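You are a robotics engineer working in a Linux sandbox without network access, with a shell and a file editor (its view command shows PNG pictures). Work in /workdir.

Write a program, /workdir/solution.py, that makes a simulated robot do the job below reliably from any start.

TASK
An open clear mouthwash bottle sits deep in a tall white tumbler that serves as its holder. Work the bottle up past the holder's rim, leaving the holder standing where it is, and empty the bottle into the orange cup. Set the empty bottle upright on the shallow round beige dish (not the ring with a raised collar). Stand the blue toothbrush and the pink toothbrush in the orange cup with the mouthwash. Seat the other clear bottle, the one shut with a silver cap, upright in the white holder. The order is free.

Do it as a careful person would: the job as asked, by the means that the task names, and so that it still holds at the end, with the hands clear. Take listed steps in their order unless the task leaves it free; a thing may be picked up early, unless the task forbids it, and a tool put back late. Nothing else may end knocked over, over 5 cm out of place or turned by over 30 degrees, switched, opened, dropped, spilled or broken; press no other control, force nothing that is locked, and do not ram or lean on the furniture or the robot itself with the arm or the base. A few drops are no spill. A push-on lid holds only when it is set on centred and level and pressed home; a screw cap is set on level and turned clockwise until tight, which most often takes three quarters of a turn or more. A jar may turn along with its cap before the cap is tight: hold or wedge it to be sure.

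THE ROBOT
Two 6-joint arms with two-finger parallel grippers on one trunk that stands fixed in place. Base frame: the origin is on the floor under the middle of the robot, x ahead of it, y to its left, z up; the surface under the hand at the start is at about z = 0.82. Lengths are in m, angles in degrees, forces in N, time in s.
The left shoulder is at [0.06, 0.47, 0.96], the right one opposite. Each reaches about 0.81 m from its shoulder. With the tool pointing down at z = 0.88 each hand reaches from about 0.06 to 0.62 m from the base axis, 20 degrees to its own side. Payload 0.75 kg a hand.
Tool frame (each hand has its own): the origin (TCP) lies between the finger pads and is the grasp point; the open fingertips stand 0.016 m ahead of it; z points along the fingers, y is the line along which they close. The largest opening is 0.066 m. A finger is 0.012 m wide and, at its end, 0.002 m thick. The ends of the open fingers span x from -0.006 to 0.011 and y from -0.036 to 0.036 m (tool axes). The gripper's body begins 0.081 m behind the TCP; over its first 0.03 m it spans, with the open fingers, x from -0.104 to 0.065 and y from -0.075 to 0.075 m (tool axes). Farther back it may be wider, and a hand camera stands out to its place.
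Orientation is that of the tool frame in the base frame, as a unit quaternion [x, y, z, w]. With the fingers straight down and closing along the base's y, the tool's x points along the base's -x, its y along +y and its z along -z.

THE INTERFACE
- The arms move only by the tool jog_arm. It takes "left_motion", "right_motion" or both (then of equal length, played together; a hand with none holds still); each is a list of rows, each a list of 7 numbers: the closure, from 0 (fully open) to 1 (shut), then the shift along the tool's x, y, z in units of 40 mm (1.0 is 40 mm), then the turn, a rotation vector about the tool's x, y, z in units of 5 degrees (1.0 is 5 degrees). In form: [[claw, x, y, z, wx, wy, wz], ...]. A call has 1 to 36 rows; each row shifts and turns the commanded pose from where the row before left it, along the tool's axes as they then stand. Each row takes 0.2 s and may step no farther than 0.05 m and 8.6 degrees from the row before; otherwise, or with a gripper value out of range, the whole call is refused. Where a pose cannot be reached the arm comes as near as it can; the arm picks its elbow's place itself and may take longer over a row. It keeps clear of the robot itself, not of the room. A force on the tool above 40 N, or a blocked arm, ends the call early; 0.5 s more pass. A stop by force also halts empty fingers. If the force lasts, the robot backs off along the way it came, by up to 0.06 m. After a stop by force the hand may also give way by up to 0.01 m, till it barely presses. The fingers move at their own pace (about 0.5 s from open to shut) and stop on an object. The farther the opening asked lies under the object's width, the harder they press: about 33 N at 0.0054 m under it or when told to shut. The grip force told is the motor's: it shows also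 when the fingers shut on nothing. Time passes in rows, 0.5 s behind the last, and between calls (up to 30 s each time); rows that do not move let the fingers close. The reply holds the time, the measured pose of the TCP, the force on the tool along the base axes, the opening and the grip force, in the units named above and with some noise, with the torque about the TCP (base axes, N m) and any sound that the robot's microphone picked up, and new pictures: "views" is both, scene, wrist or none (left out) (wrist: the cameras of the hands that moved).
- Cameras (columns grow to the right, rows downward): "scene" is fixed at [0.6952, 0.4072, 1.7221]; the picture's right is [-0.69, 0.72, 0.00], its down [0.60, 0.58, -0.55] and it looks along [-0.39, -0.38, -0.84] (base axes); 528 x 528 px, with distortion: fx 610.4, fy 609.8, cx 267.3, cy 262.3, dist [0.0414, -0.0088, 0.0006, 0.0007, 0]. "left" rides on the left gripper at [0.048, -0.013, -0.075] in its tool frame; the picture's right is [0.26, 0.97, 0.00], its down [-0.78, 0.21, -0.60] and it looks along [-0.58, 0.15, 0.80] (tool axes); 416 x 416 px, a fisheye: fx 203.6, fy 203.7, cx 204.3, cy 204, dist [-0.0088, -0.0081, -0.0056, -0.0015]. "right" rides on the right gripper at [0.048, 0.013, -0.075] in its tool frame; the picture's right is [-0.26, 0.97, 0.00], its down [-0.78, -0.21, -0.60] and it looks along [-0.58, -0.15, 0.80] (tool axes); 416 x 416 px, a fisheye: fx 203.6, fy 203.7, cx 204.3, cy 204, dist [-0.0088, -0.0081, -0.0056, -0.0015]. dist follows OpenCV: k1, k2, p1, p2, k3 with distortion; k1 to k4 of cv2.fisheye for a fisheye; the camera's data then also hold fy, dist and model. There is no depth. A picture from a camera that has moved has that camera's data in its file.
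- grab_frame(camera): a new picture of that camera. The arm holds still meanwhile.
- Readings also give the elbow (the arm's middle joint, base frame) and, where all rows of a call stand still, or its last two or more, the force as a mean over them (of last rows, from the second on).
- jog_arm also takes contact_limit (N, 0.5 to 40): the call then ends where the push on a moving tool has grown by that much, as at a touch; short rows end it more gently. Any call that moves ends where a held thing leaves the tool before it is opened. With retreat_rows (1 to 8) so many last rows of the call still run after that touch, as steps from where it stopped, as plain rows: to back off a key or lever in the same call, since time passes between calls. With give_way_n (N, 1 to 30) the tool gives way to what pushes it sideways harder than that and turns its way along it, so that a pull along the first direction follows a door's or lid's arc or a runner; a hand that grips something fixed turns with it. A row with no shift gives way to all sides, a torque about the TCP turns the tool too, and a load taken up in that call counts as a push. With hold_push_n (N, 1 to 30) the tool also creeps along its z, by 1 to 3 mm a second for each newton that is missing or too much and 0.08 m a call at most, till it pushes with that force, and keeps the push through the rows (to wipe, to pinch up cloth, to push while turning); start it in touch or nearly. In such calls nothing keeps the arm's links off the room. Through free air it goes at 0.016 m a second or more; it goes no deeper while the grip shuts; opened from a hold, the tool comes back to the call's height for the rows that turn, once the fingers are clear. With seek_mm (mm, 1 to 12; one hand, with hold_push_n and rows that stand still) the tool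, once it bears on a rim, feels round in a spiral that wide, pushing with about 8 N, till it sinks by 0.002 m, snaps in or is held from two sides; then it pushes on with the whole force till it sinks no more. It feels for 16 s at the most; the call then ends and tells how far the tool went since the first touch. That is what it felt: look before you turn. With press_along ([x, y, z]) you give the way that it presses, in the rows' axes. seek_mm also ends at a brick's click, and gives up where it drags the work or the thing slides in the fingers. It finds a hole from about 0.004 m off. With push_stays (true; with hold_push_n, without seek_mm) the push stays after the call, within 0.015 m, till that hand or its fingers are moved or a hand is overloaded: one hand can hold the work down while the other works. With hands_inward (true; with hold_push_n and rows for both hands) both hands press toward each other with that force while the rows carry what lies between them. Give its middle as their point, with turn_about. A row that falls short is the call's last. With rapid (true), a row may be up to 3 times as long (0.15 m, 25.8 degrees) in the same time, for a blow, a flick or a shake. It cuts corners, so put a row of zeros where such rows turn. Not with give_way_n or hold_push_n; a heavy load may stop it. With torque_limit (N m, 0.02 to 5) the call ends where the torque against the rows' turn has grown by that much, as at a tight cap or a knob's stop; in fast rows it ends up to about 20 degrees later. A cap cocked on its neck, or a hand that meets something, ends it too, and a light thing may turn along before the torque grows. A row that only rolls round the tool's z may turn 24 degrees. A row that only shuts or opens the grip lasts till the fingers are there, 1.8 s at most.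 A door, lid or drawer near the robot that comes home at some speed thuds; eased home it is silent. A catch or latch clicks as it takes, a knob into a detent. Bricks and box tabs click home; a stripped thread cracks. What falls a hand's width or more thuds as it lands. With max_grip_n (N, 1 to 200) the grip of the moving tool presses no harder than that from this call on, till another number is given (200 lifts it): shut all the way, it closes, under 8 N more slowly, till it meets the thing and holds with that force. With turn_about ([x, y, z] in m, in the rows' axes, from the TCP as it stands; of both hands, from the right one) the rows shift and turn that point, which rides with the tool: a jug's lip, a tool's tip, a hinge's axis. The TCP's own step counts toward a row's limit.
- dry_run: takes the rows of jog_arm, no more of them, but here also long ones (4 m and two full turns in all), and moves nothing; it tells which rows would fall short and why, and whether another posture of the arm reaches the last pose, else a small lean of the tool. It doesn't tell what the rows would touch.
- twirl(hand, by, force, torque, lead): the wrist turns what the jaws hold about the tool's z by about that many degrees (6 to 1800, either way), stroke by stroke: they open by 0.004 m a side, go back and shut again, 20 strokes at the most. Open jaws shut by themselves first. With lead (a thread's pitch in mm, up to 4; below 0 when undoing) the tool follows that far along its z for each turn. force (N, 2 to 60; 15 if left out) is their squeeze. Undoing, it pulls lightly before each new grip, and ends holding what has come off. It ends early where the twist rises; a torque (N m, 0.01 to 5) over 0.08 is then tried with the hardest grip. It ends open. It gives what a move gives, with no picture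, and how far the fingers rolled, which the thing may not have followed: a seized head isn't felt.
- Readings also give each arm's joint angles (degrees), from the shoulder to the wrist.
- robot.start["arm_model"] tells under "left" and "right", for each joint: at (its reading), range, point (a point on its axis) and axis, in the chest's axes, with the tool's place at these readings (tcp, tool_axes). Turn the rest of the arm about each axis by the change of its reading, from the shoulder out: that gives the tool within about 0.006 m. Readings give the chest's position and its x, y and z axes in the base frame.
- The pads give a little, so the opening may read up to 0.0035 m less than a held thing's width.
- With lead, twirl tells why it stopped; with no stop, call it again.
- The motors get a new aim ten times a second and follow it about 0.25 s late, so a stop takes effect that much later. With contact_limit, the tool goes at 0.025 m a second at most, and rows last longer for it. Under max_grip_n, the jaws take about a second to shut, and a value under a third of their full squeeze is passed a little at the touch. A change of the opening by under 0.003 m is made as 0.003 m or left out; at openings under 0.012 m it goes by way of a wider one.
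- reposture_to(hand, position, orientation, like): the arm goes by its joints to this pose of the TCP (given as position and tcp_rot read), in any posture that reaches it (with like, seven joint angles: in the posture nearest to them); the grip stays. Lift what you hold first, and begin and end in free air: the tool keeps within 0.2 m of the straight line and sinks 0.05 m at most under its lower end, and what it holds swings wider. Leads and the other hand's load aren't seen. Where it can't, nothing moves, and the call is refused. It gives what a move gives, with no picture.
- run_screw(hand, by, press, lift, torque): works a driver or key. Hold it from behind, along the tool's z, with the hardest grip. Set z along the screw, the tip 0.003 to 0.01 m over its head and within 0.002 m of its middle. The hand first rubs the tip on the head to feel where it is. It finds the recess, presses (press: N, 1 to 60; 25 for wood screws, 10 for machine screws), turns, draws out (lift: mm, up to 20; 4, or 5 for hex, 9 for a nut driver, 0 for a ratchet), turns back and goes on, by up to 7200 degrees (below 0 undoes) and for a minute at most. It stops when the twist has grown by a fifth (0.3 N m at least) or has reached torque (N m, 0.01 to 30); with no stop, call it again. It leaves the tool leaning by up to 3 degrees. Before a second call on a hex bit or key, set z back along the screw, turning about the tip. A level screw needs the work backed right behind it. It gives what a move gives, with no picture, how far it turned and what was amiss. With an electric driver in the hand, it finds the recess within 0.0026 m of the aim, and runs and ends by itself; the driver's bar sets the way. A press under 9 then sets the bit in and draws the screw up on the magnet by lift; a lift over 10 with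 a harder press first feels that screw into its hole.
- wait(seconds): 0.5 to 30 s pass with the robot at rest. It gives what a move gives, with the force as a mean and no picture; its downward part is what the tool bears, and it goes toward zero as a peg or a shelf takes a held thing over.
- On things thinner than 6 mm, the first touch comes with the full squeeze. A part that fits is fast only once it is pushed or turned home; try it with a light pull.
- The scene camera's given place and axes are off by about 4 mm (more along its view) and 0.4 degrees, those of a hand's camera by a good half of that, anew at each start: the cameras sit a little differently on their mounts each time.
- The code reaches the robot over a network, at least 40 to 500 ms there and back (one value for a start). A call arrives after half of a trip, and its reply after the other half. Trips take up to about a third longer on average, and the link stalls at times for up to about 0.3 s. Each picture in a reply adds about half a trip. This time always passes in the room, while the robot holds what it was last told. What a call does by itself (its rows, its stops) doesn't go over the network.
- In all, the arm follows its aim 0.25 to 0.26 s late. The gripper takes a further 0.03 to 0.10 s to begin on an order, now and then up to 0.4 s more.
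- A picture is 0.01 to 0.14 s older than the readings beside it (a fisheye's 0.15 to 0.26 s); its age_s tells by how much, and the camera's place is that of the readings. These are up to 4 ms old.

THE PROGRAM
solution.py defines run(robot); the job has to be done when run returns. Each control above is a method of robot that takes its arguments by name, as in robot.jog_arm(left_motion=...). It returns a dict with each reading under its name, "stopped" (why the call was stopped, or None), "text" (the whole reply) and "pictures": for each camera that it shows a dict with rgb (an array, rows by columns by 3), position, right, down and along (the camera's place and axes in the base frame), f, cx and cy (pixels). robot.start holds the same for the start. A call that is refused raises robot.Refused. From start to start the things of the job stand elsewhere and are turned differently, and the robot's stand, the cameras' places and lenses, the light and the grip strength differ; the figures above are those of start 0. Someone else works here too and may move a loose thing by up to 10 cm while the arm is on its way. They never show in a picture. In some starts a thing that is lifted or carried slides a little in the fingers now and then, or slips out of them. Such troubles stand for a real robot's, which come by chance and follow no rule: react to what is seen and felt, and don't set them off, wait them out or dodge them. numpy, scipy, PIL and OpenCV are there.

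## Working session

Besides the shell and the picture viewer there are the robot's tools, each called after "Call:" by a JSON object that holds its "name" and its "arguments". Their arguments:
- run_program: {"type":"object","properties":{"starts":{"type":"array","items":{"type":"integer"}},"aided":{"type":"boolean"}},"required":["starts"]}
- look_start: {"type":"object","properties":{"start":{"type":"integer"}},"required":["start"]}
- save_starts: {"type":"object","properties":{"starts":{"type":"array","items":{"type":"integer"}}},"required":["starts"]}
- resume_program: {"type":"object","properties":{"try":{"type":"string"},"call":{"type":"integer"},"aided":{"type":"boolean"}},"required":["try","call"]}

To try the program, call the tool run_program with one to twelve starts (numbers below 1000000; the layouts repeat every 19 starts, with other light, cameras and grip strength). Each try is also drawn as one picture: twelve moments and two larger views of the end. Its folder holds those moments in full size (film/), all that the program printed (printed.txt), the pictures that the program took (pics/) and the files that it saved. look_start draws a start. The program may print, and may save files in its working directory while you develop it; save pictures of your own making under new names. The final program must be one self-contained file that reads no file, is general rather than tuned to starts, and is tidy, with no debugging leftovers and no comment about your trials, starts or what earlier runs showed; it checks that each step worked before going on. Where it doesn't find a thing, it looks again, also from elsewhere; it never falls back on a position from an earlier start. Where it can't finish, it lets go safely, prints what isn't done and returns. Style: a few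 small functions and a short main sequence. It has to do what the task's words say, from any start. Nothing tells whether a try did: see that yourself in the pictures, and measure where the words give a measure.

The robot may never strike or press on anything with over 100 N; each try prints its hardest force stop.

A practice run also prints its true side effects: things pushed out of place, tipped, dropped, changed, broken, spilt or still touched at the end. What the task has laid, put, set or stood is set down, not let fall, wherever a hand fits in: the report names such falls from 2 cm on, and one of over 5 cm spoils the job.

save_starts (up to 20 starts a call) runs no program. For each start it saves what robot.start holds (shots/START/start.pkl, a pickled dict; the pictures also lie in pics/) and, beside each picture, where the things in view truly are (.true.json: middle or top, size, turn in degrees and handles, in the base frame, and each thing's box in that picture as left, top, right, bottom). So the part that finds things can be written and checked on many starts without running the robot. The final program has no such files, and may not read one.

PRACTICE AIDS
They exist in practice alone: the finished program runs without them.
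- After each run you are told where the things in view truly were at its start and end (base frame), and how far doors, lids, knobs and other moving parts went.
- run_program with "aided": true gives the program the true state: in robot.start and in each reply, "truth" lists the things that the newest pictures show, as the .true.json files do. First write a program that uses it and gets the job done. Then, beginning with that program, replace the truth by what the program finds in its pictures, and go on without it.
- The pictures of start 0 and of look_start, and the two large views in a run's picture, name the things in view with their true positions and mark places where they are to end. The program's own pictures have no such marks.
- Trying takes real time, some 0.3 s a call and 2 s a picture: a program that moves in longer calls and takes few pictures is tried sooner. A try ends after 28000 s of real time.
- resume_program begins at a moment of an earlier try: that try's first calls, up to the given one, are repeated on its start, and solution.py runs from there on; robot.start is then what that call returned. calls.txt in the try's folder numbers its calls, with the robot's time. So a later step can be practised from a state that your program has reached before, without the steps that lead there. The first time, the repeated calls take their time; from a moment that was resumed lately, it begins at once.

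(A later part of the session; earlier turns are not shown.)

Call:
{"name": "run_program", "arguments": {"starts": [29,33,36,45,47,48,49,50], "aided": true}}

```text
start 29: the program ran to its end; ended at 318 s after 177 calls; force stops 0; side effects: none; picture: runs/015_start29/film.png
truly, at the start (base frame, m): mouthwash bottle middle [0.32, -0.12, 0.894], turned 90.0 degrees; bleed cup middle [0.382, -0.005, 0.865], turned 75.0 degrees; soil pipe dust cap middle [0.298, -0.261, 0.828], turned -38.0 degrees; toothbrush middle [0.264, 0.207, 0.825], turned 162.0 degrees; bleed cup top [0.382, -0.005, 0.824], turned 75.0 degrees; toothbrush middle [0.364, 0.207, 0.825], turned 161.0 degrees; face toner bottle middle [0.245, -0.406, 0.881], turned 167.0 degrees; tumbler top [0.32, -0.12, 0.825], turned 90.0 degrees; lid middle [0.245, -0.406, 0.938], turned 167.0 degrees; toothbrush tumbler middle [0.32, -0.12, 0.869], turned 90.0 degrees; screwdriver switch middle [0.523, -0.21, 0.862], slid to 0.0 (shut 0.0, open 0.014); lid middle [0.42, -0.39, 0.828], turned 90.0 degrees; cordless screwdriver middle [0.521, -0.28, 0.837], turned 90.0 degrees; flush valve flapper middle [0.515, -0.023, 0.835], turned 120.0 degrees; toilet floor flange middle [0.535, 0.15, 0.84], turned 90.0 degrees; copper press joint middle [0.6, 0.04, 0.833], turned -90.0 degrees
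truly, at the end (base frame, m): mouthwash bottle middle [0.298, -0.259, 0.893], turned 175.0 degrees; bleed cup middle [0.38, -0.006, 0.865], turned 74.0 degrees; soil pipe dust cap middle [0.299, -0.26, 0.828], turned -38.0 degrees; toothbrush middle [0.365, -0.021, 0.89], turned -91.0 degrees; bleed cup top [0.38, -0.006, 0.824], turned 74.0 degrees; toothbrush middle [0.379, -0.027, 0.889], turned -60.0 degrees; face toner bottle middle [0.322, -0.118, 0.886], turned -158.0 degrees; lid middle [0.42, -0.39, 0.828], turned 90.0 degrees; detail scrubbing brush middle [0.501, -0.53, 0.827], turned 95.0 degrees; new tap cartridge middle [0.58, -0.51, 0.848], turned 90.0 degrees; battery pack middle [0.53, 0.3, 0.851], turned 90.0 degrees; hose clip band middle [0.619, -0.42, 0.847], slid to 0.0 (shut -0.037, open 0.037); battery pack middle [0.62, 0.35, 0.851], turned 90.0 degrees; cistern fill nozzle middle [0.56, -0.62, 0.841], turned 90.0 degrees; clipped hose coupling middle [0.646, -0.42, 0.841], turned -90.0 degrees; cordless screwdriver middle [0.521, -0.28, 0.837], turned 90.0 degrees
truly, parts that move: screwdriver switch slides from 0 (shut) to 14 (open) mm: 0 at the start, 0 to 0 on the way, 0 at the end; hose clip band slides from -37 (shut) to 37 (open) mm: 0 at the start, 0 to 0 on the way, 0 at the end; moisture meter switch slides from 0 (shut) to 14 (open) mm: 0 at the start, 0 to 0 on the way, 0 at the end; silicone dispenser plunger slides from 0 (shut) to 16 (open) mm: -0 at the start, -0 to -0 on the way, -0 at the end
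100 refused reposture_to it found no way there; nothing moved

start 33: the program ran to its end; ended at 663 s after 360 calls; force stops 0; side effects: none; picture: runs/015_start33/film.png
truly, at the start (base frame, m): mouthwash bottle middle [0.32, -0.07, 0.894], turned 90.0 degrees; bleed cup middle [0.377, 0.062, 0.865], turned -4.0 degrees; soil pipe dust cap middle [0.427, -0.096, 0.828], turned -85.0 degrees; toothbrush middle [0.264, 0.256, 0.825], turned 162.0 degrees; bleed cup top [0.377, 0.062, 0.824], turned -4.0 degrees; toothbrush middle [0.364, 0.256, 0.825], turned 161.0 degrees; face toner bottle middle [0.325, -0.198, 0.881], turned 141.0 degrees; tumbler top [0.32, -0.07, 0.825], turned 90.0 degrees; lid middle [0.325, -0.198, 0.938], turned 141.0 degrees; toothbrush tumbler middle [0.32, -0.07, 0.869], turned 90.0 degrees; screwdriver switch middle [0.523, -0.161, 0.862], slid to 0.0 (shut 0.0, open 0.014); cordless screwdriver middle [0.521, -0.23, 0.837], turned 90.0 degrees; flush valve flapper middle [0.515, 0.027, 0.835], turned 120.0 degrees; lid middle [0.42, -0.34, 0.828], turned 90.0 degrees; toilet floor flange middle [0.535, 0.2, 0.84], turned 90.0 degrees
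truly, at the end (base frame, m): mouthwash bottle middle [0.32, -0.07, 0.894], turned 90.0 degrees; bleed cup middle [0.379, 0.059, 0.865], turned -3.0 degrees; soil pipe dust cap middle [0.427, -0.096, 0.828], turned -85.0 degrees; toothbrush middle [0.36, 0.044, 0.89], turned -71.0 degrees; bleed cup top [0.379, 0.059, 0.824], turned -3.0 degrees; toothbrush middle [0.374, 0.038, 0.888], turned -45.0 degrees; face toner bottle middle [0.325, -0.198, 0.881], turned 141.0 degrees; tumbler top [0.32, -0.07, 0.825], turned 90.0 degrees; detail scrubbing brush middle [0.501, -0.48, 0.827], turned 95.0 degrees; battery pack middle [0.53, 0.35, 0.851], turned 90.0 degrees; lid middle [0.42, -0.34, 0.828], turned 90.0 degrees; new tap cartridge middle [0.58, -0.46, 0.848], turned 90.0 degrees; moisture meter switch middle [0.593, 0.541, 0.854], slid to 0.0 (shut 0.0, open 0.014); cistern fill nozzle middle [0.56, -0.57, 0.841], turned 90.0 degrees; lid middle [0.325, -0.198, 0.938], turned 141.0 degrees; moisture meter middle [0.6, 0.579, 0.834], turned -100.0 degrees
truly, parts that move: screwdriver switch slides from 0 (shut) to 14 (open) mm: 0 at the start, 0 to 0 on the way, 0 at the end; hose clip band slides from -37 (shut) to 37 (open) mm: 0 at the start, 0 to 0 on the way, 0 at the end; moisture meter switch slides from 0 (shut) to 14 (open) mm: 0 at the start, 0 to 0 on the way, 0 at the end; silicone dispenser plunger slides from 0 (shut) to 16 (open) mm: -0 at the start, -0 to -0 on the way, -0 at the end
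35 Trouble: the white holder is not where it should be.
72 Trouble: the white holder is not where it should be.
106 Trouble: the white holder is not where it should be.
135 Trouble: the white holder is not free.
164 Trouble: the white holder is not free.
193 Trouble: the white holder is not free.
222 Trouble: the open bottle is still in the holder.
251 Trouble: the open bottle is still in the holder.
280 Trouble: the open bottle is still in the holder.
360 Not done: set the open bottle on the dish.
360 Not done: seat the capped bottle in the holder.
360 Not done: empty the open bottle into the cup.

start 36: the program ran to its end; ended at 297 s after 170 calls; force stops 0; side effects: none; picture: runs/015_start36/film.png
truly, at the start (base frame, m): mouthwash bottle middle [0.32, -0.12, 0.894], turned 90.0 degrees; bleed cup middle [0.324, 0.061, 0.865], turned 72.0 degrees; soil pipe dust cap middle [0.392, -0.252, 0.828], turned -172.0 degrees; toothbrush middle [0.264, 0.207, 0.825], turned 162.0 degrees; bleed cup top [0.324, 0.061, 0.824], turned 72.0 degrees; toothbrush middle [0.364, 0.207, 0.825], turned 161.0 degrees; face toner bottle middle [0.242, -0.346, 0.881], turned 93.0 degrees; tumbler top [0.32, -0.12, 0.825], turned 90.0 degrees; toothbrush tumbler middle [0.32, -0.12, 0.869], turned 90.0 degrees; lid middle [0.242, -0.346, 0.938], turned 93.0 degrees; screwdriver switch middle [0.523, -0.21, 0.862], slid to 0.0 (shut 0.0, open 0.014); flush valve flapper middle [0.515, -0.023, 0.835], turned 120.0 degrees; toilet floor flange middle [0.535, 0.15, 0.84], turned 90.0 degrees; cordless screwdriver middle [0.521, -0.28, 0.837], turned 90.0 degrees; lid middle [0.42, -0.39, 0.828], turned 90.0 degrees; copper press joint middle [0.6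, 0.04, 0.833], turned -90.0 degrees
truly, at the end (base frame, m): mouthwash bottle middle [0.396, -0.252, 0.893], turned 86.0 degrees; bleed cup middle [0.322, 0.057, 0.865], turned 66.0 degrees; soil pipe dust cap middle [0.395, -0.251, 0.828], turned -172.0 degrees; toothbrush middle [0.307, 0.043, 0.889], turned -100.0 degrees; bleed cup top [0.322, 0.057, 0.824], turned 66.0 degrees; toothbrush middle [0.321, 0.036, 0.89], turned -87.0 degrees; face toner bottle middle [0.32, -0.118, 0.886], turned 111.0 degrees; tumbler top [0.32, -0.119, 0.825], turned 90.0 degrees; sealant pot middle [0.52, 0.43, 0.84], turned 90.0 degrees; lid middle [0.42, -0.39, 0.828], turned 90.0 degrees; detail scrubbing brush middle [0.501, -0.53, 0.827], turned 95.0 degrees; new tap cartridge middle [0.58, -0.51, 0.848], turned 90.0 degrees; battery pack middle [0.53, 0.3, 0.851], turned 90.0 degrees; hose clip band middle [0.619, -0.42, 0.847], slid to 0.0 (shut -0.037, open 0.037); battery pack middle [0.62, 0.35, 0.851], turned 90.0 degrees; cistern fill nozzle middle [0.56, -0.62, 0.841], turned 90.0 degrees
truly, parts that move: screwdriver switch slides from 0 (shut) to 14 (open) mm: 0 at the start, 0 to 0 on the way, 0 at the end; hose clip band slides from -37 (shut) to 37 (open) mm: 0 at the start, 0 to 0 on the way, 0 at the end; moisture meter switch slides from 0 (shut) to 14 (open) mm: 0 at the start, 0 to 0 on the way, 0 at the end; silicone dispenser plunger slides from 0 (shut) to 16 (open) mm: -0 at the start, -0 to -0 on the way, -0 at the end
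99 refused reposture_to it found no way there; nothing moved

start 45: the program ran to its end; ended at 359 s after 180 calls; force stops 0; side effects: none; picture: runs/015_start45/film.png
truly, at the start (base frame, m): mouthwash bottle middle [0.32, -0.02, 0.894], turned 90.0 degrees; bleed cup middle [0.381, 0.119, 0.865], turned -96.0 degrees; soil pipe dust cap middle [0.427, -0.106, 0.828], turned -98.0 degrees; toothbrush middle [0.264, 0.306, 0.825], turned 162.0 degrees; bleed cup top [0.381, 0.119, 0.824], turned -96.0 degrees; toothbrush middle [0.364, 0.306, 0.825], turned 161.0 degrees; face toner bottle middle [0.348, -0.222, 0.881], turned 55.0 degrees; tumbler top [0.32, -0.02, 0.825], turned 90.0 degrees; lid middle [0.348, -0.222, 0.938], turned 55.0 degrees; toothbrush tumbler middle [0.32, -0.02, 0.869], turned 90.0 degrees; screwdriver switch middle [0.523, -0.111, 0.862], slid to 0.0 (shut 0.0, open 0.014); cordless screwdriver middle [0.521, -0.18, 0.837], turned 90.0 degrees; lid middle [0.42, -0.29, 0.828], turned 90.0 degrees; toilet floor flange middle [0.535, 0.25, 0.84], turned 90.0 degrees; flush valve flapper middle [0.515, 0.077, 0.835], turned 120.0 degrees; battery pack middle [0.53, 0.4, 0.851], turned 90.0 degrees
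truly, at the end (base frame, m): mouthwash bottle middle [0.43, -0.105, 0.893], turned 78.0 degrees; bleed cup middle [0.38, 0.115, 0.865], turned -96.0 degrees; soil pipe dust cap middle [0.427, -0.106, 0.828], turned -98.0 degrees; toothbrush middle [0.364, 0.1, 0.889], turned -86.0 degrees; bleed cup top [0.38, 0.115, 0.824], turned -96.0 degrees; toothbrush middle [0.377, 0.094, 0.888], turned -55.0 degrees; face toner bottle middle [0.321, -0.019, 0.886], turned 74.0 degrees; tumbler top [0.321, -0.019, 0.825], turned 90.0 degrees; battery pack middle [0.53, 0.4, 0.851], turned 90.0 degrees; sealant pot middle [0.52, 0.53, 0.84], turned 90.0 degrees; detail scrubbing brush middle [0.501, -0.43, 0.827], turned 95.0 degrees; cistern fill nozzle middle [0.56, -0.52, 0.841], turned 90.0 degrees; new tap cartridge middle [0.58, -0.41, 0.848], turned 90.0 degrees; battery pack middle [0.62, 0.45, 0.851], turned 90.0 degrees; moisture meter switch middle [0.593, 0.591, 0.854], slid to 0.0 (shut 0.0, open 0.014); lid middle [0.42, -0.29, 0.828], turned 90.0 degrees
truly, parts that move: screwdriver switch slides from 0 (shut) to 14 (open) mm: 0 at the start, 0 to 0 on the way, 0 at the end; moisture meter switch slides from 0 (shut) to 14 (open) mm: 0 at the start, 0 to 0 on the way, 0 at the end; hose clip band slides from -37 (shut) to 37 (open) mm: 0 at the start, 0 to 0 on the way, 0 at the end
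105 refused reposture_to it found no way there; nothing moved
108 refused reposture_to it found no way there; nothing moved

start 47: the program ran to its end; ended at 346 s after 179 calls; force stops 0; side effects: none; picture: runs/015_start47/film.png
truly, at the start (base frame, m): mouthwash bottle middle [0.32, -0.07, 0.894], turned 90.0 degrees; bleed cup middle [0.308, 0.086, 0.865], turned 147.0 degrees; soil pipe dust cap middle [0.402, -0.221, 0.828], turned 44.0 degrees; toothbrush middle [0.264, 0.257, 0.825], turned 162.0 degrees; bleed cup top [0.308, 0.086, 0.824], turned 147.0 degrees; toothbrush middle [0.364, 0.257, 0.825], turned 161.0 degrees; face toner bottle middle [0.271, -0.276, 0.881], turned -76.0 degrees; tumbler top [0.32, -0.07, 0.825], turned 90.0 degrees; lid middle [0.271, -0.276, 0.938], turned -76.0 degrees; toothbrush tumbler middle [0.32, -0.07, 0.869], turned 90.0 degrees; screwdriver switch middle [0.523, -0.16, 0.862], slid to 0.0 (shut 0.0, open 0.014); flush valve flapper middle [0.515, 0.027, 0.835], turned 120.0 degrees; lid middle [0.42, -0.34, 0.828], turned 90.0 degrees; cordless screwdriver middle [0.521, -0.23, 0.837], turned 90.0 degrees; toilet floor flange middle [0.535, 0.2, 0.84], turned 90.0 degrees
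truly, at the end (base frame, m): mouthwash bottle middle [0.407, -0.222, 0.893], turned 158.0 degrees; bleed cup middle [0.308, 0.086, 0.865], turned 147.0 degrees; soil pipe dust cap middle [0.404, -0.22, 0.828], turned 44.0 degrees; toothbrush middle [0.295, 0.07, 0.888], turned -9.0 degrees; bleed cup top [0.308, 0.086, 0.824], turned 147.0 degrees; toothbrush middle [0.302, 0.064, 0.89], turned -87.0 degrees; face toner bottle middle [0.321, -0.068, 0.886], turned -61.0 degrees; battery pack middle [0.53, 0.35, 0.851], turned 90.0 degrees; detail scrubbing brush middle [0.501, -0.48, 0.827], turned 95.0 degrees; lid middle [0.42, -0.34, 0.828], turned 90.0 degrees; damp timber batten middle [0.505, 0.61, 0.832], turned 90.0 degrees; new tap cartridge middle [0.58, -0.46, 0.848], turned 90.0 degrees; battery pack middle [0.62, 0.4, 0.851], turned 90.0 degrees; cistern fill nozzle middle [0.56, -0.57, 0.841], turned 90.0 degrees; battery pack middle [0.62, 0.3, 0.851], turned 90.0 degrees; hose clip band middle [0.619, -0.37, 0.847], slid to 0.0 (shut -0.037, open 0.037)
truly, parts that move: screwdriver switch slides from 0 (shut) to 14 (open) mm: 0 at the start, 0 to 0 on the way, 0 at the end; hose clip band slides from -37 (shut) to 37 (open) mm: 0 at the start, 0 to 0 on the way, 0 at the end; moisture meter switch slides from 0 (shut) to 14 (open) mm: 0 at the start, 0 to 0 on the way, 0 at the end; silicone dispenser plunger slides from 0 (shut) to 16 (open) mm: -0 at the start, -0 to -0 on the way, -0 at the end
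102 refused reposture_to it found no way there; nothing moved

start 48: the program ran to its end; ended at 320 s after 173 calls; force stops 0; side effects: none; picture: runs/015_start48/film.png
truly, at the start (base frame, m): mouthwash bottle middle [0.32, -0.12, 0.894], turned 90.0 degrees; bleed cup middle [0.382, -0.005, 0.865], turned 75.0 degrees; soil pipe dust cap middle [0.298, -0.261, 0.828], turned -38.0 degrees; toothbrush middle [0.264, 0.206, 0.825], turned 162.0 degrees; bleed cup top [0.382, -0.005, 0.824], turned 75.0 degrees; toothbrush middle [0.364, 0.206, 0.825], turned 161.0 degrees; face toner bottle middle [0.245, -0.406, 0.881], turned 167.0 degrees; tumbler top [0.32, -0.12, 0.825], turned 90.0 degrees; lid middle [0.245, -0.406, 0.938], turned 167.0 degrees; toothbrush tumbler middle [0.32, -0.12, 0.869], turned 90.0 degrees; sponge middle [0.37, 0.65, 0.836]; sealant pot middle [0.52, 0.43, 0.84], turned 90.0 degrees; lid middle [0.42, -0.39, 0.828], turned 90.0 degrees; damp timber batten middle [0.505, 0.56, 0.832], turned 90.0 degrees; cordless screwdriver middle [0.521, -0.28, 0.837], turned 90.0 degrees; battery pack middle [0.53, 0.3, 0.851], turned 90.0 degrees
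truly, at the end (base frame, m): mouthwash bottle middle [0.3, -0.262, 0.893], turned 179.0 degrees; bleed cup middle [0.38, -0.006, 0.865], turned 75.0 degrees; soil pipe dust cap middle [0.3, -0.259, 0.828], turned -38.0 degrees; toothbrush middle [0.364, -0.02, 0.89], turned -95.0 degrees; bleed cup top [0.38, -0.006, 0.824], turned 75.0 degrees; toothbrush middle [0.375, -0.027, 0.888], turned -36.0 degrees; face toner bottle middle [0.321, -0.118, 0.886], turned -158.0 degrees; tumbler top [0.321, -0.119, 0.825], turned 90.0 degrees; sealant pot middle [0.52, 0.43, 0.84], turned 90.0 degrees; lid middle [0.42, -0.39, 0.828], turned 90.0 degrees; detail scrubbing brush middle [0.501, -0.53, 0.827], turned 95.0 degrees; moisture meter switch middle [0.593, 0.491, 0.854], slid to 0.0 (shut 0.0, open 0.014); damp timber batten middle [0.505, 0.56, 0.832], turned 90.0 degrees; new tap cartridge middle [0.58, -0.51, 0.848], turned 90.0 degrees; silicone dispenser plunger middle [0.7, 0.66, 1.088], slid to -0.0 (shut 0.0, open 0.016); battery pack middle [0.53, 0.3, 0.851], turned 90.0 degrees
truly, parts that move: moisture meter switch slides from 0 (shut) to 14 (open) mm: 0 at the start, 0 to 0 on the way, 0 at the end; silicone dispenser plunger slides from 0 (shut) to 16 (open) mm: -0 at the start, -0 to -0 on the way, -0 at the end; hose clip band slides from -37 (shut) to 37 (open) mm: 0 at the start, 0 to 0 on the way, 0 at the end; screwdriver switch slides from 0 (shut) to 14 (open) mm: 0 at the start, 0 to 0 on the way, 0 at the end
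100 refused reposture_to it found no way there; nothing moved

start 49: the program ran to its end; ended at 483 s after 258 calls; force stops 0; side effects: none; picture: runs/015_start49/film.png
truly, at the start (base frame, m): mouthwash bottle middle [0.32, -0.12, 0.894], turned 90.0 degrees; bleed cup middle [0.342, 0.021, 0.865], turned 34.0 degrees; soil pipe dust cap middle [0.306, -0.26, 0.828], turned -4.0 degrees; toothbrush middle [0.264, 0.207, 0.825], turned 162.0 degrees; bleed cup top [0.342, 0.021, 0.824], turned 34.0 degrees; toothbrush middle [0.364, 0.207, 0.825], turned 161.0 degrees; face toner bottle middle [0.348, -0.374, 0.881], turned 152.0 degrees; tumbler top [0.32, -0.12, 0.825], turned 90.0 degrees; lid middle [0.348, -0.374, 0.938], turned 152.0 degrees; toothbrush tumbler middle [0.32, -0.12, 0.869], turned 90.0 degrees; sponge middle [0.37, 0.65, 0.836]; screwdriver switch middle [0.523, -0.21, 0.862], slid to 0.0 (shut 0.0, open 0.014); sealant pot middle [0.52, 0.43, 0.84], turned 90.0 degrees; damp timber batten middle [0.505, 0.56, 0.832], turned 90.0 degrees; cordless screwdriver middle [0.521, -0.28, 0.837], turned 90.0 degrees; lid middle [0.42, -0.39, 0.828], turned 90.0 degrees
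truly, at the end (base frame, m): mouthwash bottle middle [0.307, -0.256, 0.893], turned 63.0 degrees; bleed cup middle [0.343, 0.019, 0.865], turned 34.0 degrees; soil pipe dust cap middle [0.307, -0.259, 0.828], turned -4.0 degrees; toothbrush middle [0.328, 0.003, 0.888], turned -61.0 degrees; bleed cup top [0.343, 0.019, 0.824], turned 34.0 degrees; toothbrush middle [0.341, -0.002, 0.889], turned -76.0 degrees; face toner bottle middle [0.348, -0.374, 0.881], turned 152.0 degrees; lid middle [0.348, -0.374, 0.938], turned 152.0 degrees; lid middle [0.42, -0.39, 0.828], turned 90.0 degrees; sealant pot middle [0.52, 0.43, 0.84], turned 90.0 degrees; detail scrubbing brush middle [0.501, -0.53, 0.827], turned 95.0 degrees; damp timber batten middle [0.505, 0.56, 0.832], turned 90.0 degrees; moisture meter switch middle [0.593, 0.491, 0.854], slid to 0.0 (shut 0.0, open 0.014); new tap cartridge middle [0.58, -0.51, 0.848], turned 90.0 degrees; battery pack middle [0.53, 0.3, 0.851], turned 90.0 degrees; sponge middle [0.37, 0.65, 0.836]
truly, parts that move: screwdriver switch slides from 0 (shut) to 14 (open) mm: 0 at the start, 0 to 0 on the way, 0 at the end; moisture meter switch slides from 0 (shut) to 14 (open) mm: 0 at the start, 0 to 0 on the way, 0 at the end; silicone dispenser plunger slides from 0 (shut) to 16 (open) mm: -0 at the start, -0 to -0 on the way, -0 at the end; hose clip band slides from -37 (shut) to 37 (open) mm: 0 at the start, 0 to 0 on the way, 0 at the end
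58 Trouble: the capped bottle is not where it should be.
95 Trouble: the capped bottle is not where it should be.
132 Trouble: the capped bottle is not where it should be.
186 refused reposture_to it found no way there; nothing moved
258 Not done: seat the capped bottle in the holder.

start 50: the program ran to its end; ended at 301 s after 174 calls; force stops 0; side effects: none; picture: runs/015_start50/film.png
truly, at the start (base frame, m): mouthwash bottle middle [0.32, -0.02, 0.894], turned 90.0 degrees; bleed cup middle [0.288, 0.083, 0.865], turned -16.0 degrees; soil pipe dust cap middle [0.38, -0.165, 0.828], turned -87.0 degrees; toothbrush middle [0.264, 0.306, 0.825], turned 162.0 degrees; bleed cup top [0.288, 0.083, 0.824], turned -16.0 degrees; toothbrush middle [0.364, 0.306, 0.825], turned 161.0 degrees; face toner bottle middle [0.27, -0.123, 0.881], turned 10.0 degrees; tumbler top [0.32, -0.02, 0.825], turned 90.0 degrees; lid middle [0.27, -0.123, 0.938], turned 10.0 degrees; toothbrush tumbler middle [0.32, -0.02, 0.869], turned 90.0 degrees; screwdriver switch middle [0.523, -0.111, 0.862], slid to 0.0 (shut 0.0, open 0.014); flush valve flapper middle [0.515, 0.077, 0.835], turned 120.0 degrees; toilet floor flange middle [0.535, 0.25, 0.84], turned 90.0 degrees; lid middle [0.42, -0.29, 0.828], turned 90.0 degrees; cordless screwdriver middle [0.521, -0.18, 0.837], turned 90.0 degrees; battery pack middle [0.53, 0.4, 0.851], turned 90.0 degrees
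truly, at the end (base frame, m): mouthwash bottle middle [0.379, -0.162, 0.893], turned 170.0 degrees; bleed cup middle [0.287, 0.079, 0.865], turned -18.0 degrees; soil pipe dust cap middle [0.38, -0.165, 0.828], turned -87.0 degrees; toothbrush middle [0.276, 0.06, 0.888], turned -51.0 degrees; bleed cup top [0.287, 0.079, 0.824], turned -18.0 degrees; toothbrush middle [0.265, 0.07, 0.889], turned -87.0 degrees; face toner bottle middle [0.322, -0.019, 0.886], turned 11.0 degrees; tumbler top [0.321, -0.019, 0.825], turned 90.0 degrees; battery pack middle [0.53, 0.4, 0.851], turned 90.0 degrees; detail scrubbing brush middle [0.501, -0.43, 0.827], turned 95.0 degrees; cistern fill nozzle middle [0.56, -0.52, 0.841], turned 90.0 degrees; new tap cartridge middle [0.58, -0.41, 0.848], turned 90.0 degrees; lid middle [0.42, -0.29, 0.828], turned 90.0 degrees; shower rose middle [0.56, -0.605, 0.84], turned 90.0 degrees; battery pack middle [0.62, 0.35, 0.851], turned 90.0 degrees; hose clip band middle [0.618, -0.32, 0.847], slid to 0.0 (shut -0.037, open 0.037)
truly, parts that move: screwdriver switch slides from 0 (shut) to 14 (open) mm: 0 at the start, 0 to 0 on the way, 0 at the end; hose clip band slides from -37 (shut) to 37 (open) mm: 0 at the start, 0 to 0 on the way, 0 at the end; moisture meter switch slides from 0 (shut) to 14 (open) mm: 0 at the start, 0 to 0 on the way, 0 at the end
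101 refused reposture_to it found no way there; nothing moved
```

```bash
cd /workdir; wc -l src/*.py; ls runs | tail -20; cat src/e_job.py
```

```text
  141 src/a_kin.py
  352 src/b_see.py
  177 src/c_arm.py
  179 src/d_plan.py
  330 src/e_job.py
   56 src/z_dev.py
 1235 total
014_start29
014_start33
014_start36
014_start37
014_start38
014_start39
014_start40
014_start41
014_start42
014_start43
014_start45
014_start46
015_start29
015_start33
015_start36
015_start45
015_start47
015_start48
015_start49
015_start50


# ---------------------------------------------------------------- keeping track

# Looks over the table, as (x and y looked at, distance, pitch, swing, roll).
SURVEY = {"right": [((0.24, -0.4), 0.44, 85, 0, 0), ((0.36, -0.3), 0.42, 75, 25, 0),
                    ((0.25, -0.22), 0.44, 85, -15, 0), ((0.37, -0.06), 0.40, 75, 0, -45)],
          "left": [((0.35, 0.22), 0.38, 80, 0, 0), ((0.37, 0.02), 0.38, 75, 0, 45)]}
SLANTED = {"right": [((0.37, -0.08), 0.33, 70, -35, 0), ((0.37, -0.04), 0.32, 55, 20, 40),
                     ((0.36, 0.0), 0.34, 45, -10, -40)],
           "left": [((0.37, 0.0), 0.32, 55, -20, -40), ((0.37, 0.02), 0.32, 65, 35, 0)]}
FLOOR = {"table": 0.0, "dish": 0.004, "holder": 0.005}
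CALLED = {"cup": "the orange cup", "holder": "the white holder", "dish": "the beige dish",
          "bottle": "the open bottle", "capped": "the capped bottle"}


class Bench:
    """The robot, its errors, and what is known of the things on the table."""

    def __init__(self, robot):
        self.robot = robot
        self.errors = {camera: np.zeros(len(size)) for camera, size in ERROR_SIZE.items()}
        self.right, self.left = Arm(robot, "right", self.errors), Arm(robot, "left", self.errors)
        self.feet, self.stands_on, self.brushes_in_cup = {}, {"bottle": "holder"}, {}
        self.calibrated = self.poured = False

    def foot(self, name):
        if name not in self.feet:
            raise Trouble(f"{CALLED[name]} is not to be seen")
        return self.feet[name]

    def overview(self):
        return View(self.robot.grab_frame(camera="scene"), "scene", self.errors)

    def see(self, view, name):
        """Measure a thing anew where it was last seen; a faint outline counts only if it hasn't moved."""
        before = self.foot(name)
        found = sight(view, name, before)
        if found.support > (FAINT if np.linalg.norm(found.foot - before) < 0.004 else SEEN):
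            self.feet[name] = np.r_[found.foot[:2], before[2]]
        elif view.washed_out and view.camera != "scene":
            self.see(self.overview(), name)
        else:
            raise Trouble(f"{CALLED[name]} is not where it should be")

    def stand(self, name, foot):
        """Note where a bottle stands, and on what."""
        place = next((place for place, reach in (("holder", 0.016), ("dish", 0.022))
                      if np.linalg.norm((foot - self.feet[place])[:2]) < reach), "table")
        self.feet[name], self.stands_on[name] = np.r_[foot[:2], TABLE + FLOOR[place]], place

    def obstacles(self, *but):
        return {name: foot for name, foot in self.feet.items() if name not in but}


def look_at(arm, place, *how):
    arm.travel(viewpoint(arm.side, np.r_[place[:2], TABLE + 0.04], *how))
    return arm.look()


def survey(bench, *tours):
    """Pictures of the table from the scene camera and both hands, which end parked."""
    for arm in (bench.left, bench.right):
        arm.travel(PARKED)
    views = [bench.overview()]
    for arm in (bench.left, bench.right):
        views += [look_at(arm, *look) for tour in tours for look in tour[arm.side]]
        arm.travel(PARKED)
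    return views


def find_things(bench, views):
    """Find everything anew. A bottle that doesn't show is taken to be in or on what it stood in or on."""
    bench.feet = {}
    for name in ("cup", "holder", "dish"):
        foot = find(views, name, bench.feet.values())
        if foot is None:
            raise Trouble(f"{CALLED[name]} is not to be seen")
        bench.feet[name] = foot
    for name in ("capped", "bottle"):
        foot = find(views, name, bench.obstacles("holder", "dish").values(), TABLE + 0.002)
        last = bench.stands_on.pop(name, None)
        if foot is not None or last in bench.feet:
            bench.stand(name, bench.feet[last] if foot is None else foot)


def let_go(bench):
    """Bring both hands up empty; what they hold goes back where it was."""
    for arm in (bench.left, bench.right):
        arm.back_off()
        if arm.held:
            arm.put_back()
            arm.back_off()


def look_round(bench):
    let_go(bench)
    views = survey(bench, SURVEY, SLANTED)
    if not bench.calibrated:
        calibrate(views, bench.errors)
        for arm in (bench.left, bench.right):
            arm.aim = arm.joints
        bench.calibrated = True
    find_things(bench, views)


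# ---------------------------------------------------------------- the steps

GRIP_HEIGHT = {"bottle": 0.133, "capped": 0.118}
GRIP_WIDTH = {"bottle": 0.0215, "capped": 0.0265, "body": 0.045, "brush": 0.008}


def look_from(bench, pose, name):
    bench.right.move(pose, step=0.015)
    bench.right.settle(0.004)
    bench.see(bench.right.look(), name)


def take_by_top(bench, name, pitch):
    """Come down on a bottle in stages, measuring it or its holder anew at each, and grip its top."""
    arm, in_holder = bench.right, bench.stands_on[name] == "holder"
    guide, height = ("holder", GRIP_HEIGHT[name] + FLOOR["holder"]) if in_holder else (name, GRIP_HEIGHT[name])
    arm.travel(posture("right", over(bench.foot(guide) + (height + 0.12) * UP, pitch)))
    for above in (0.12, 0.04):
        look_from(bench, over(bench.foot(guide) + (height + above) * UP, pitch), guide)
    grasp = over(bench.foot(guide) + height * UP, pitch)
    arm.move(raised(grasp, 0.025), grasp, step=0.01)
    arm.settle()
    if not arm.grip(name, GRIP_WIDTH[name]):  # the fingertips may have caught the shoulder
        arm.release(0.3)
        arm.move(raised(grasp, 0.003))
        if not arm.grip(name, GRIP_WIDTH[name]):
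            raise Trouble(f"{CALLED[name]} is not in the fingers")
    arm.move(raised(grasp, 0.03), step=0.006)
    if in_holder:
        bench.see(arm.look(), "holder")
    return grasp[0] + grasp[1] @ PINCH


def carry(bench, name, place):
    """Stand a bottle on the dish or in the holder."""
    arm, top = bench.right, GRIP_HEIGHT[name] * UP
    if any(other != name and on == place for other, on in bench.stands_on.items()):
        raise Trouble(f"{CALLED[place]} is not free")
    route = low_route(bench.foot(name), bench.foot(place), bench.obstacles(name))
    pitch = carrying_pitch([*(route + top), bench.foot(name) + top + 0.12 * UP, bench.foot(place) + top + 0.12 * UP])
    pinch = take_by_top(bench, name, pitch)
    route = low_route(pinch - top, bench.foot(place), bench.obstacles(name))
    arm.run_through([over(point, pitch) for point in along([pinch + 0.03 * UP, *(route + top)], 0.014)])
    look_from(bench, arm.target, place)
    goal = over(bench.foot(place) + top + FLOOR[place] * UP, pitch)
    arm.move(raised(goal, arm.target[0][2] - goal[0][2]))
    arm.touch_down(goal, 0.012)
    arm.release()
    bench.stand(name, bench.foot(place))
    arm.move(raised(arm.target, 0.03), raised(arm.target, 0.12), step=0.014)
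    bench.see(arm.look(), name)


def take_from_side(bench):
    arm = bench.right
    arm.travel(posture("right", over(bench.foot("bottle") + 0.23 * UP, 60)))
    bench.see(arm.look(), "bottle")
    heading, path = best_side_grasp(bench.foot("bottle"), bench.obstacles("bottle", "dish"))
    _, behind, grasp, lifted = side_grasp(bench.foot("bottle"), heading)
    arm.travel(path[0])
    arm.move(behind)
    arm.settle()
    arm.move(grasp, step=0.01)
    arm.settle()
    if not arm.grip("bottle", GRIP_WIDTH["body"]):
        raise Trouble("the open bottle is not in the fingers")
    arm.move(lifted, step=0.012)


def check_hold(arm):
    view = arm.look()
    hold = find_hold(view)
    if DEV_SKIP or view.washed_out:
        return
    if hold is None or np.linalg.norm(hold.foot + facing(0, hold.pitch).T @ UP * BULK["bottle"][1] - MOUTH) > 0.011:
        raise Trouble("the open bottle has slid in the fingers")


DEV_SKIP = True


def tip_over_cup(bench):
    """Pour while the left hand, which looks on from the side, sees the cup in its place."""
    arm, cup, feet = bench.right, bench.foot("cup"), bench.obstacles("bottle", "dish")
    poses = pouring(cup, *cheapest(pours_from(arm.aim, cup, pour_options(feet)), "pour"))
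    check_hold(arm)
    arm.move(poses[0], step=0.015)
    seen = sight(bench.left.look(), "cup", cup)
    if seen.support < SEEN or np.linalg.norm(seen.foot - cup) > 0.012:
        raise Trouble("the orange cup is not where it should be")
    path = joint_path("right", poses, arm.aim)
    try:
        for k, part in enumerate(np.split(path, [16, 30, 42, 52])):
            if k < 3:  # nothing flows yet
                check_hold(arm)
            arm.follow(part)
            arm.settle(0.004)
        bench.robot.wait(seconds=3)
    finally:
        back = poses[np.abs(path - arm.aim).sum(axis=1).argmin()::-2]
        arm.run_through([raised(pose, min(0.003 * k, 0.03)) for k, pose in enumerate(back)])


def leave_on_dish(bench):
    """Set the bottle that is held from the side down on the dish, however it now sits in the fingers."""
    arm = bench.right
    arm.travel(posture("right", over(bench.foot("dish") + [-0.15, 0.02, 0.28], 60)))
    view = arm.look()
    hold, above = (hold, 0.015) if (hold := find_hold(view)) else (SIDE_HOLD, 0.05)
    if not worked(partial(bench.see, view, "dish")):
        find_things(bench, survey(bench, SURVEY))
    bench.stand("bottle", bench.foot("dish"))
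    options = side_grasps(bench.foot("bottle"), bench.obstacles("bottle", "dish"), hold)
    heading, path = cheapest(options, "set the bottle down")
    arm.travel(path[-1])
    arm.touch_down(side_grasp(bench.foot("bottle"), heading, hold)[2], above)
    arm.release()
    behind = drawn_back(arm.target, 0.06)
    arm.move(behind, raised(behind, 0.165 - (behind[0][2] - TABLE - 0.095).clip(0)), step=0.013)
    arm.travel(posture("right", over(bench.foot("bottle") + 0.23 * UP, 60)))
    bench.see(arm.look(), "bottle")


def pour(bench):
    """Empty the open bottle into the cup, leave it on the dish and look into the cup."""
    if bench.stands_on.get("bottle") == "holder":
        raise Trouble("the open bottle is still in the holder")
    bench.left.travel(posture("left", (bench.foot("cup") + [0, 0.33, 0.26], facing(-90, 55))))
    take_from_side(bench)
    try:
        tip_over_cup(bench)
    finally:
        if bench.right.held:
            leave_on_dish(bench)
    bench.right.travel(PARKED)
    view = look_at(bench.left, bench.foot("cup"), 0.3, 90)
    bench.see(view, "cup")
    if not holds_liquid(view, bench.foot("cup")):
        raise Trouble("there is no mouthwash in the cup")
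    bench.poured = True


def brush_grasp(view, colour):
    found = find_lying_brush(view, colour)
    if found is None:
        raise Trouble(f"the {colour} toothbrush is not to be seen")
    return posed(found[0], facing(heading_of(-found[1]), BRUSH_PITCH), BRUSH_END)


def pick_brush(arm, colour):
    grasp = brush_grasp(look_at(arm, *SURVEY["left"][0]), colour)
    for _ in range(3):
        arm.travel(posture("left", raised(grasp, 0.09)))
        before, grasp = grasp, brush_grasp(arm.look(), colour)
        if np.linalg.norm(grasp[0] - before[0]) < 0.015:
            break
    arm.closure = 0.5
    arm.touch_down(grasp, 0.008, step=0.002)
    arm.move(raised(arm.target, 0.0012))
    if not arm.grip(colour, GRIP_WIDTH["brush"]):
        raise Trouble(f"the {colour} toothbrush is not in the fingers")
    arm.move(raised(grasp, 0.03), raised(grasp, 0.24), step=0.015)


def stand_brush(bench, colour):
    arm = bench.left
    bench.right.travel(PARKED)
    heading, aside, path = best_insertion(bench.obstacles("dish"), bench.brushes_in_cup.values())
    pick_brush(arm, colour)
    arm.travel(path[0])
    bench.see(arm.look(), "cup")
    _, high, rim, low = brush_insertion(bench.foot("cup"), heading, aside)
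    arm.move(high, rim)
    arm.settle()
    arm.move(low, step=0.01)
    arm.release(0.65)
    arm.move(drawn_back(low, 0.05), step=0.01)
    arm.closure = 0.0
    arm.move(raised(arm.target, 0.13))
    view = arm.look()
    bench.see(view, "cup")
    shafts = {each: find_standing_brush(view, each, bench.foot("cup")) for each in (*bench.brushes_in_cup, colour)}
    bench.brushes_in_cup = {each: shaft for each, shaft in shafts.items() if shaft is not None}
    if colour not in bench.brushes_in_cup:
        raise Trouble(f"the {colour} toothbrush is not standing in the cup")


def still_to_do(bench):
    """The parts of the job that are not done, each with the step that does it."""
    for name, place, what in (("bottle", "dish", "set the open bottle on the dish"),
                              ("capped", "holder", "seat the capped bottle in the holder")):
        if bench.stands_on.get(name) != place or name in bench.right.dropped:
            yield what, partial(carry, bench, name, place)
    if not bench.poured:
        yield "empty the open bottle into the cup", partial(pour, bench)
    for colour in ("blue", "pink"):
        if colour not in bench.brushes_in_cup:
            yield f"stand the {colour} toothbrush in the cup", partial(stand_brush, bench, colour)


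def worked(step):
    try:
        step()
        return True
    except Trouble as trouble:
        print(f"Trouble: {trouble}.")
        return False


def run(robot):
    bench, failures, in_order = Bench(robot), Counter(), False
    for _ in range(25):
        if not in_order and not any(worked(partial(look_round, bench)) for _ in range(3)):
            break
        what, step = next((todo for todo in still_to_do(bench) if failures[todo[0]] < 3), (None, None))
        if step is None:
            break
        in_order = worked(step)
        failures[what] += not in_order
    worked(partial(let_go, bench))
    for arm in (bench.left, bench.right):
        worked(partial(arm.travel, PARKED))
    for what, _ in still_to_do(bench):
        print(f"Not done: {what}.")
```

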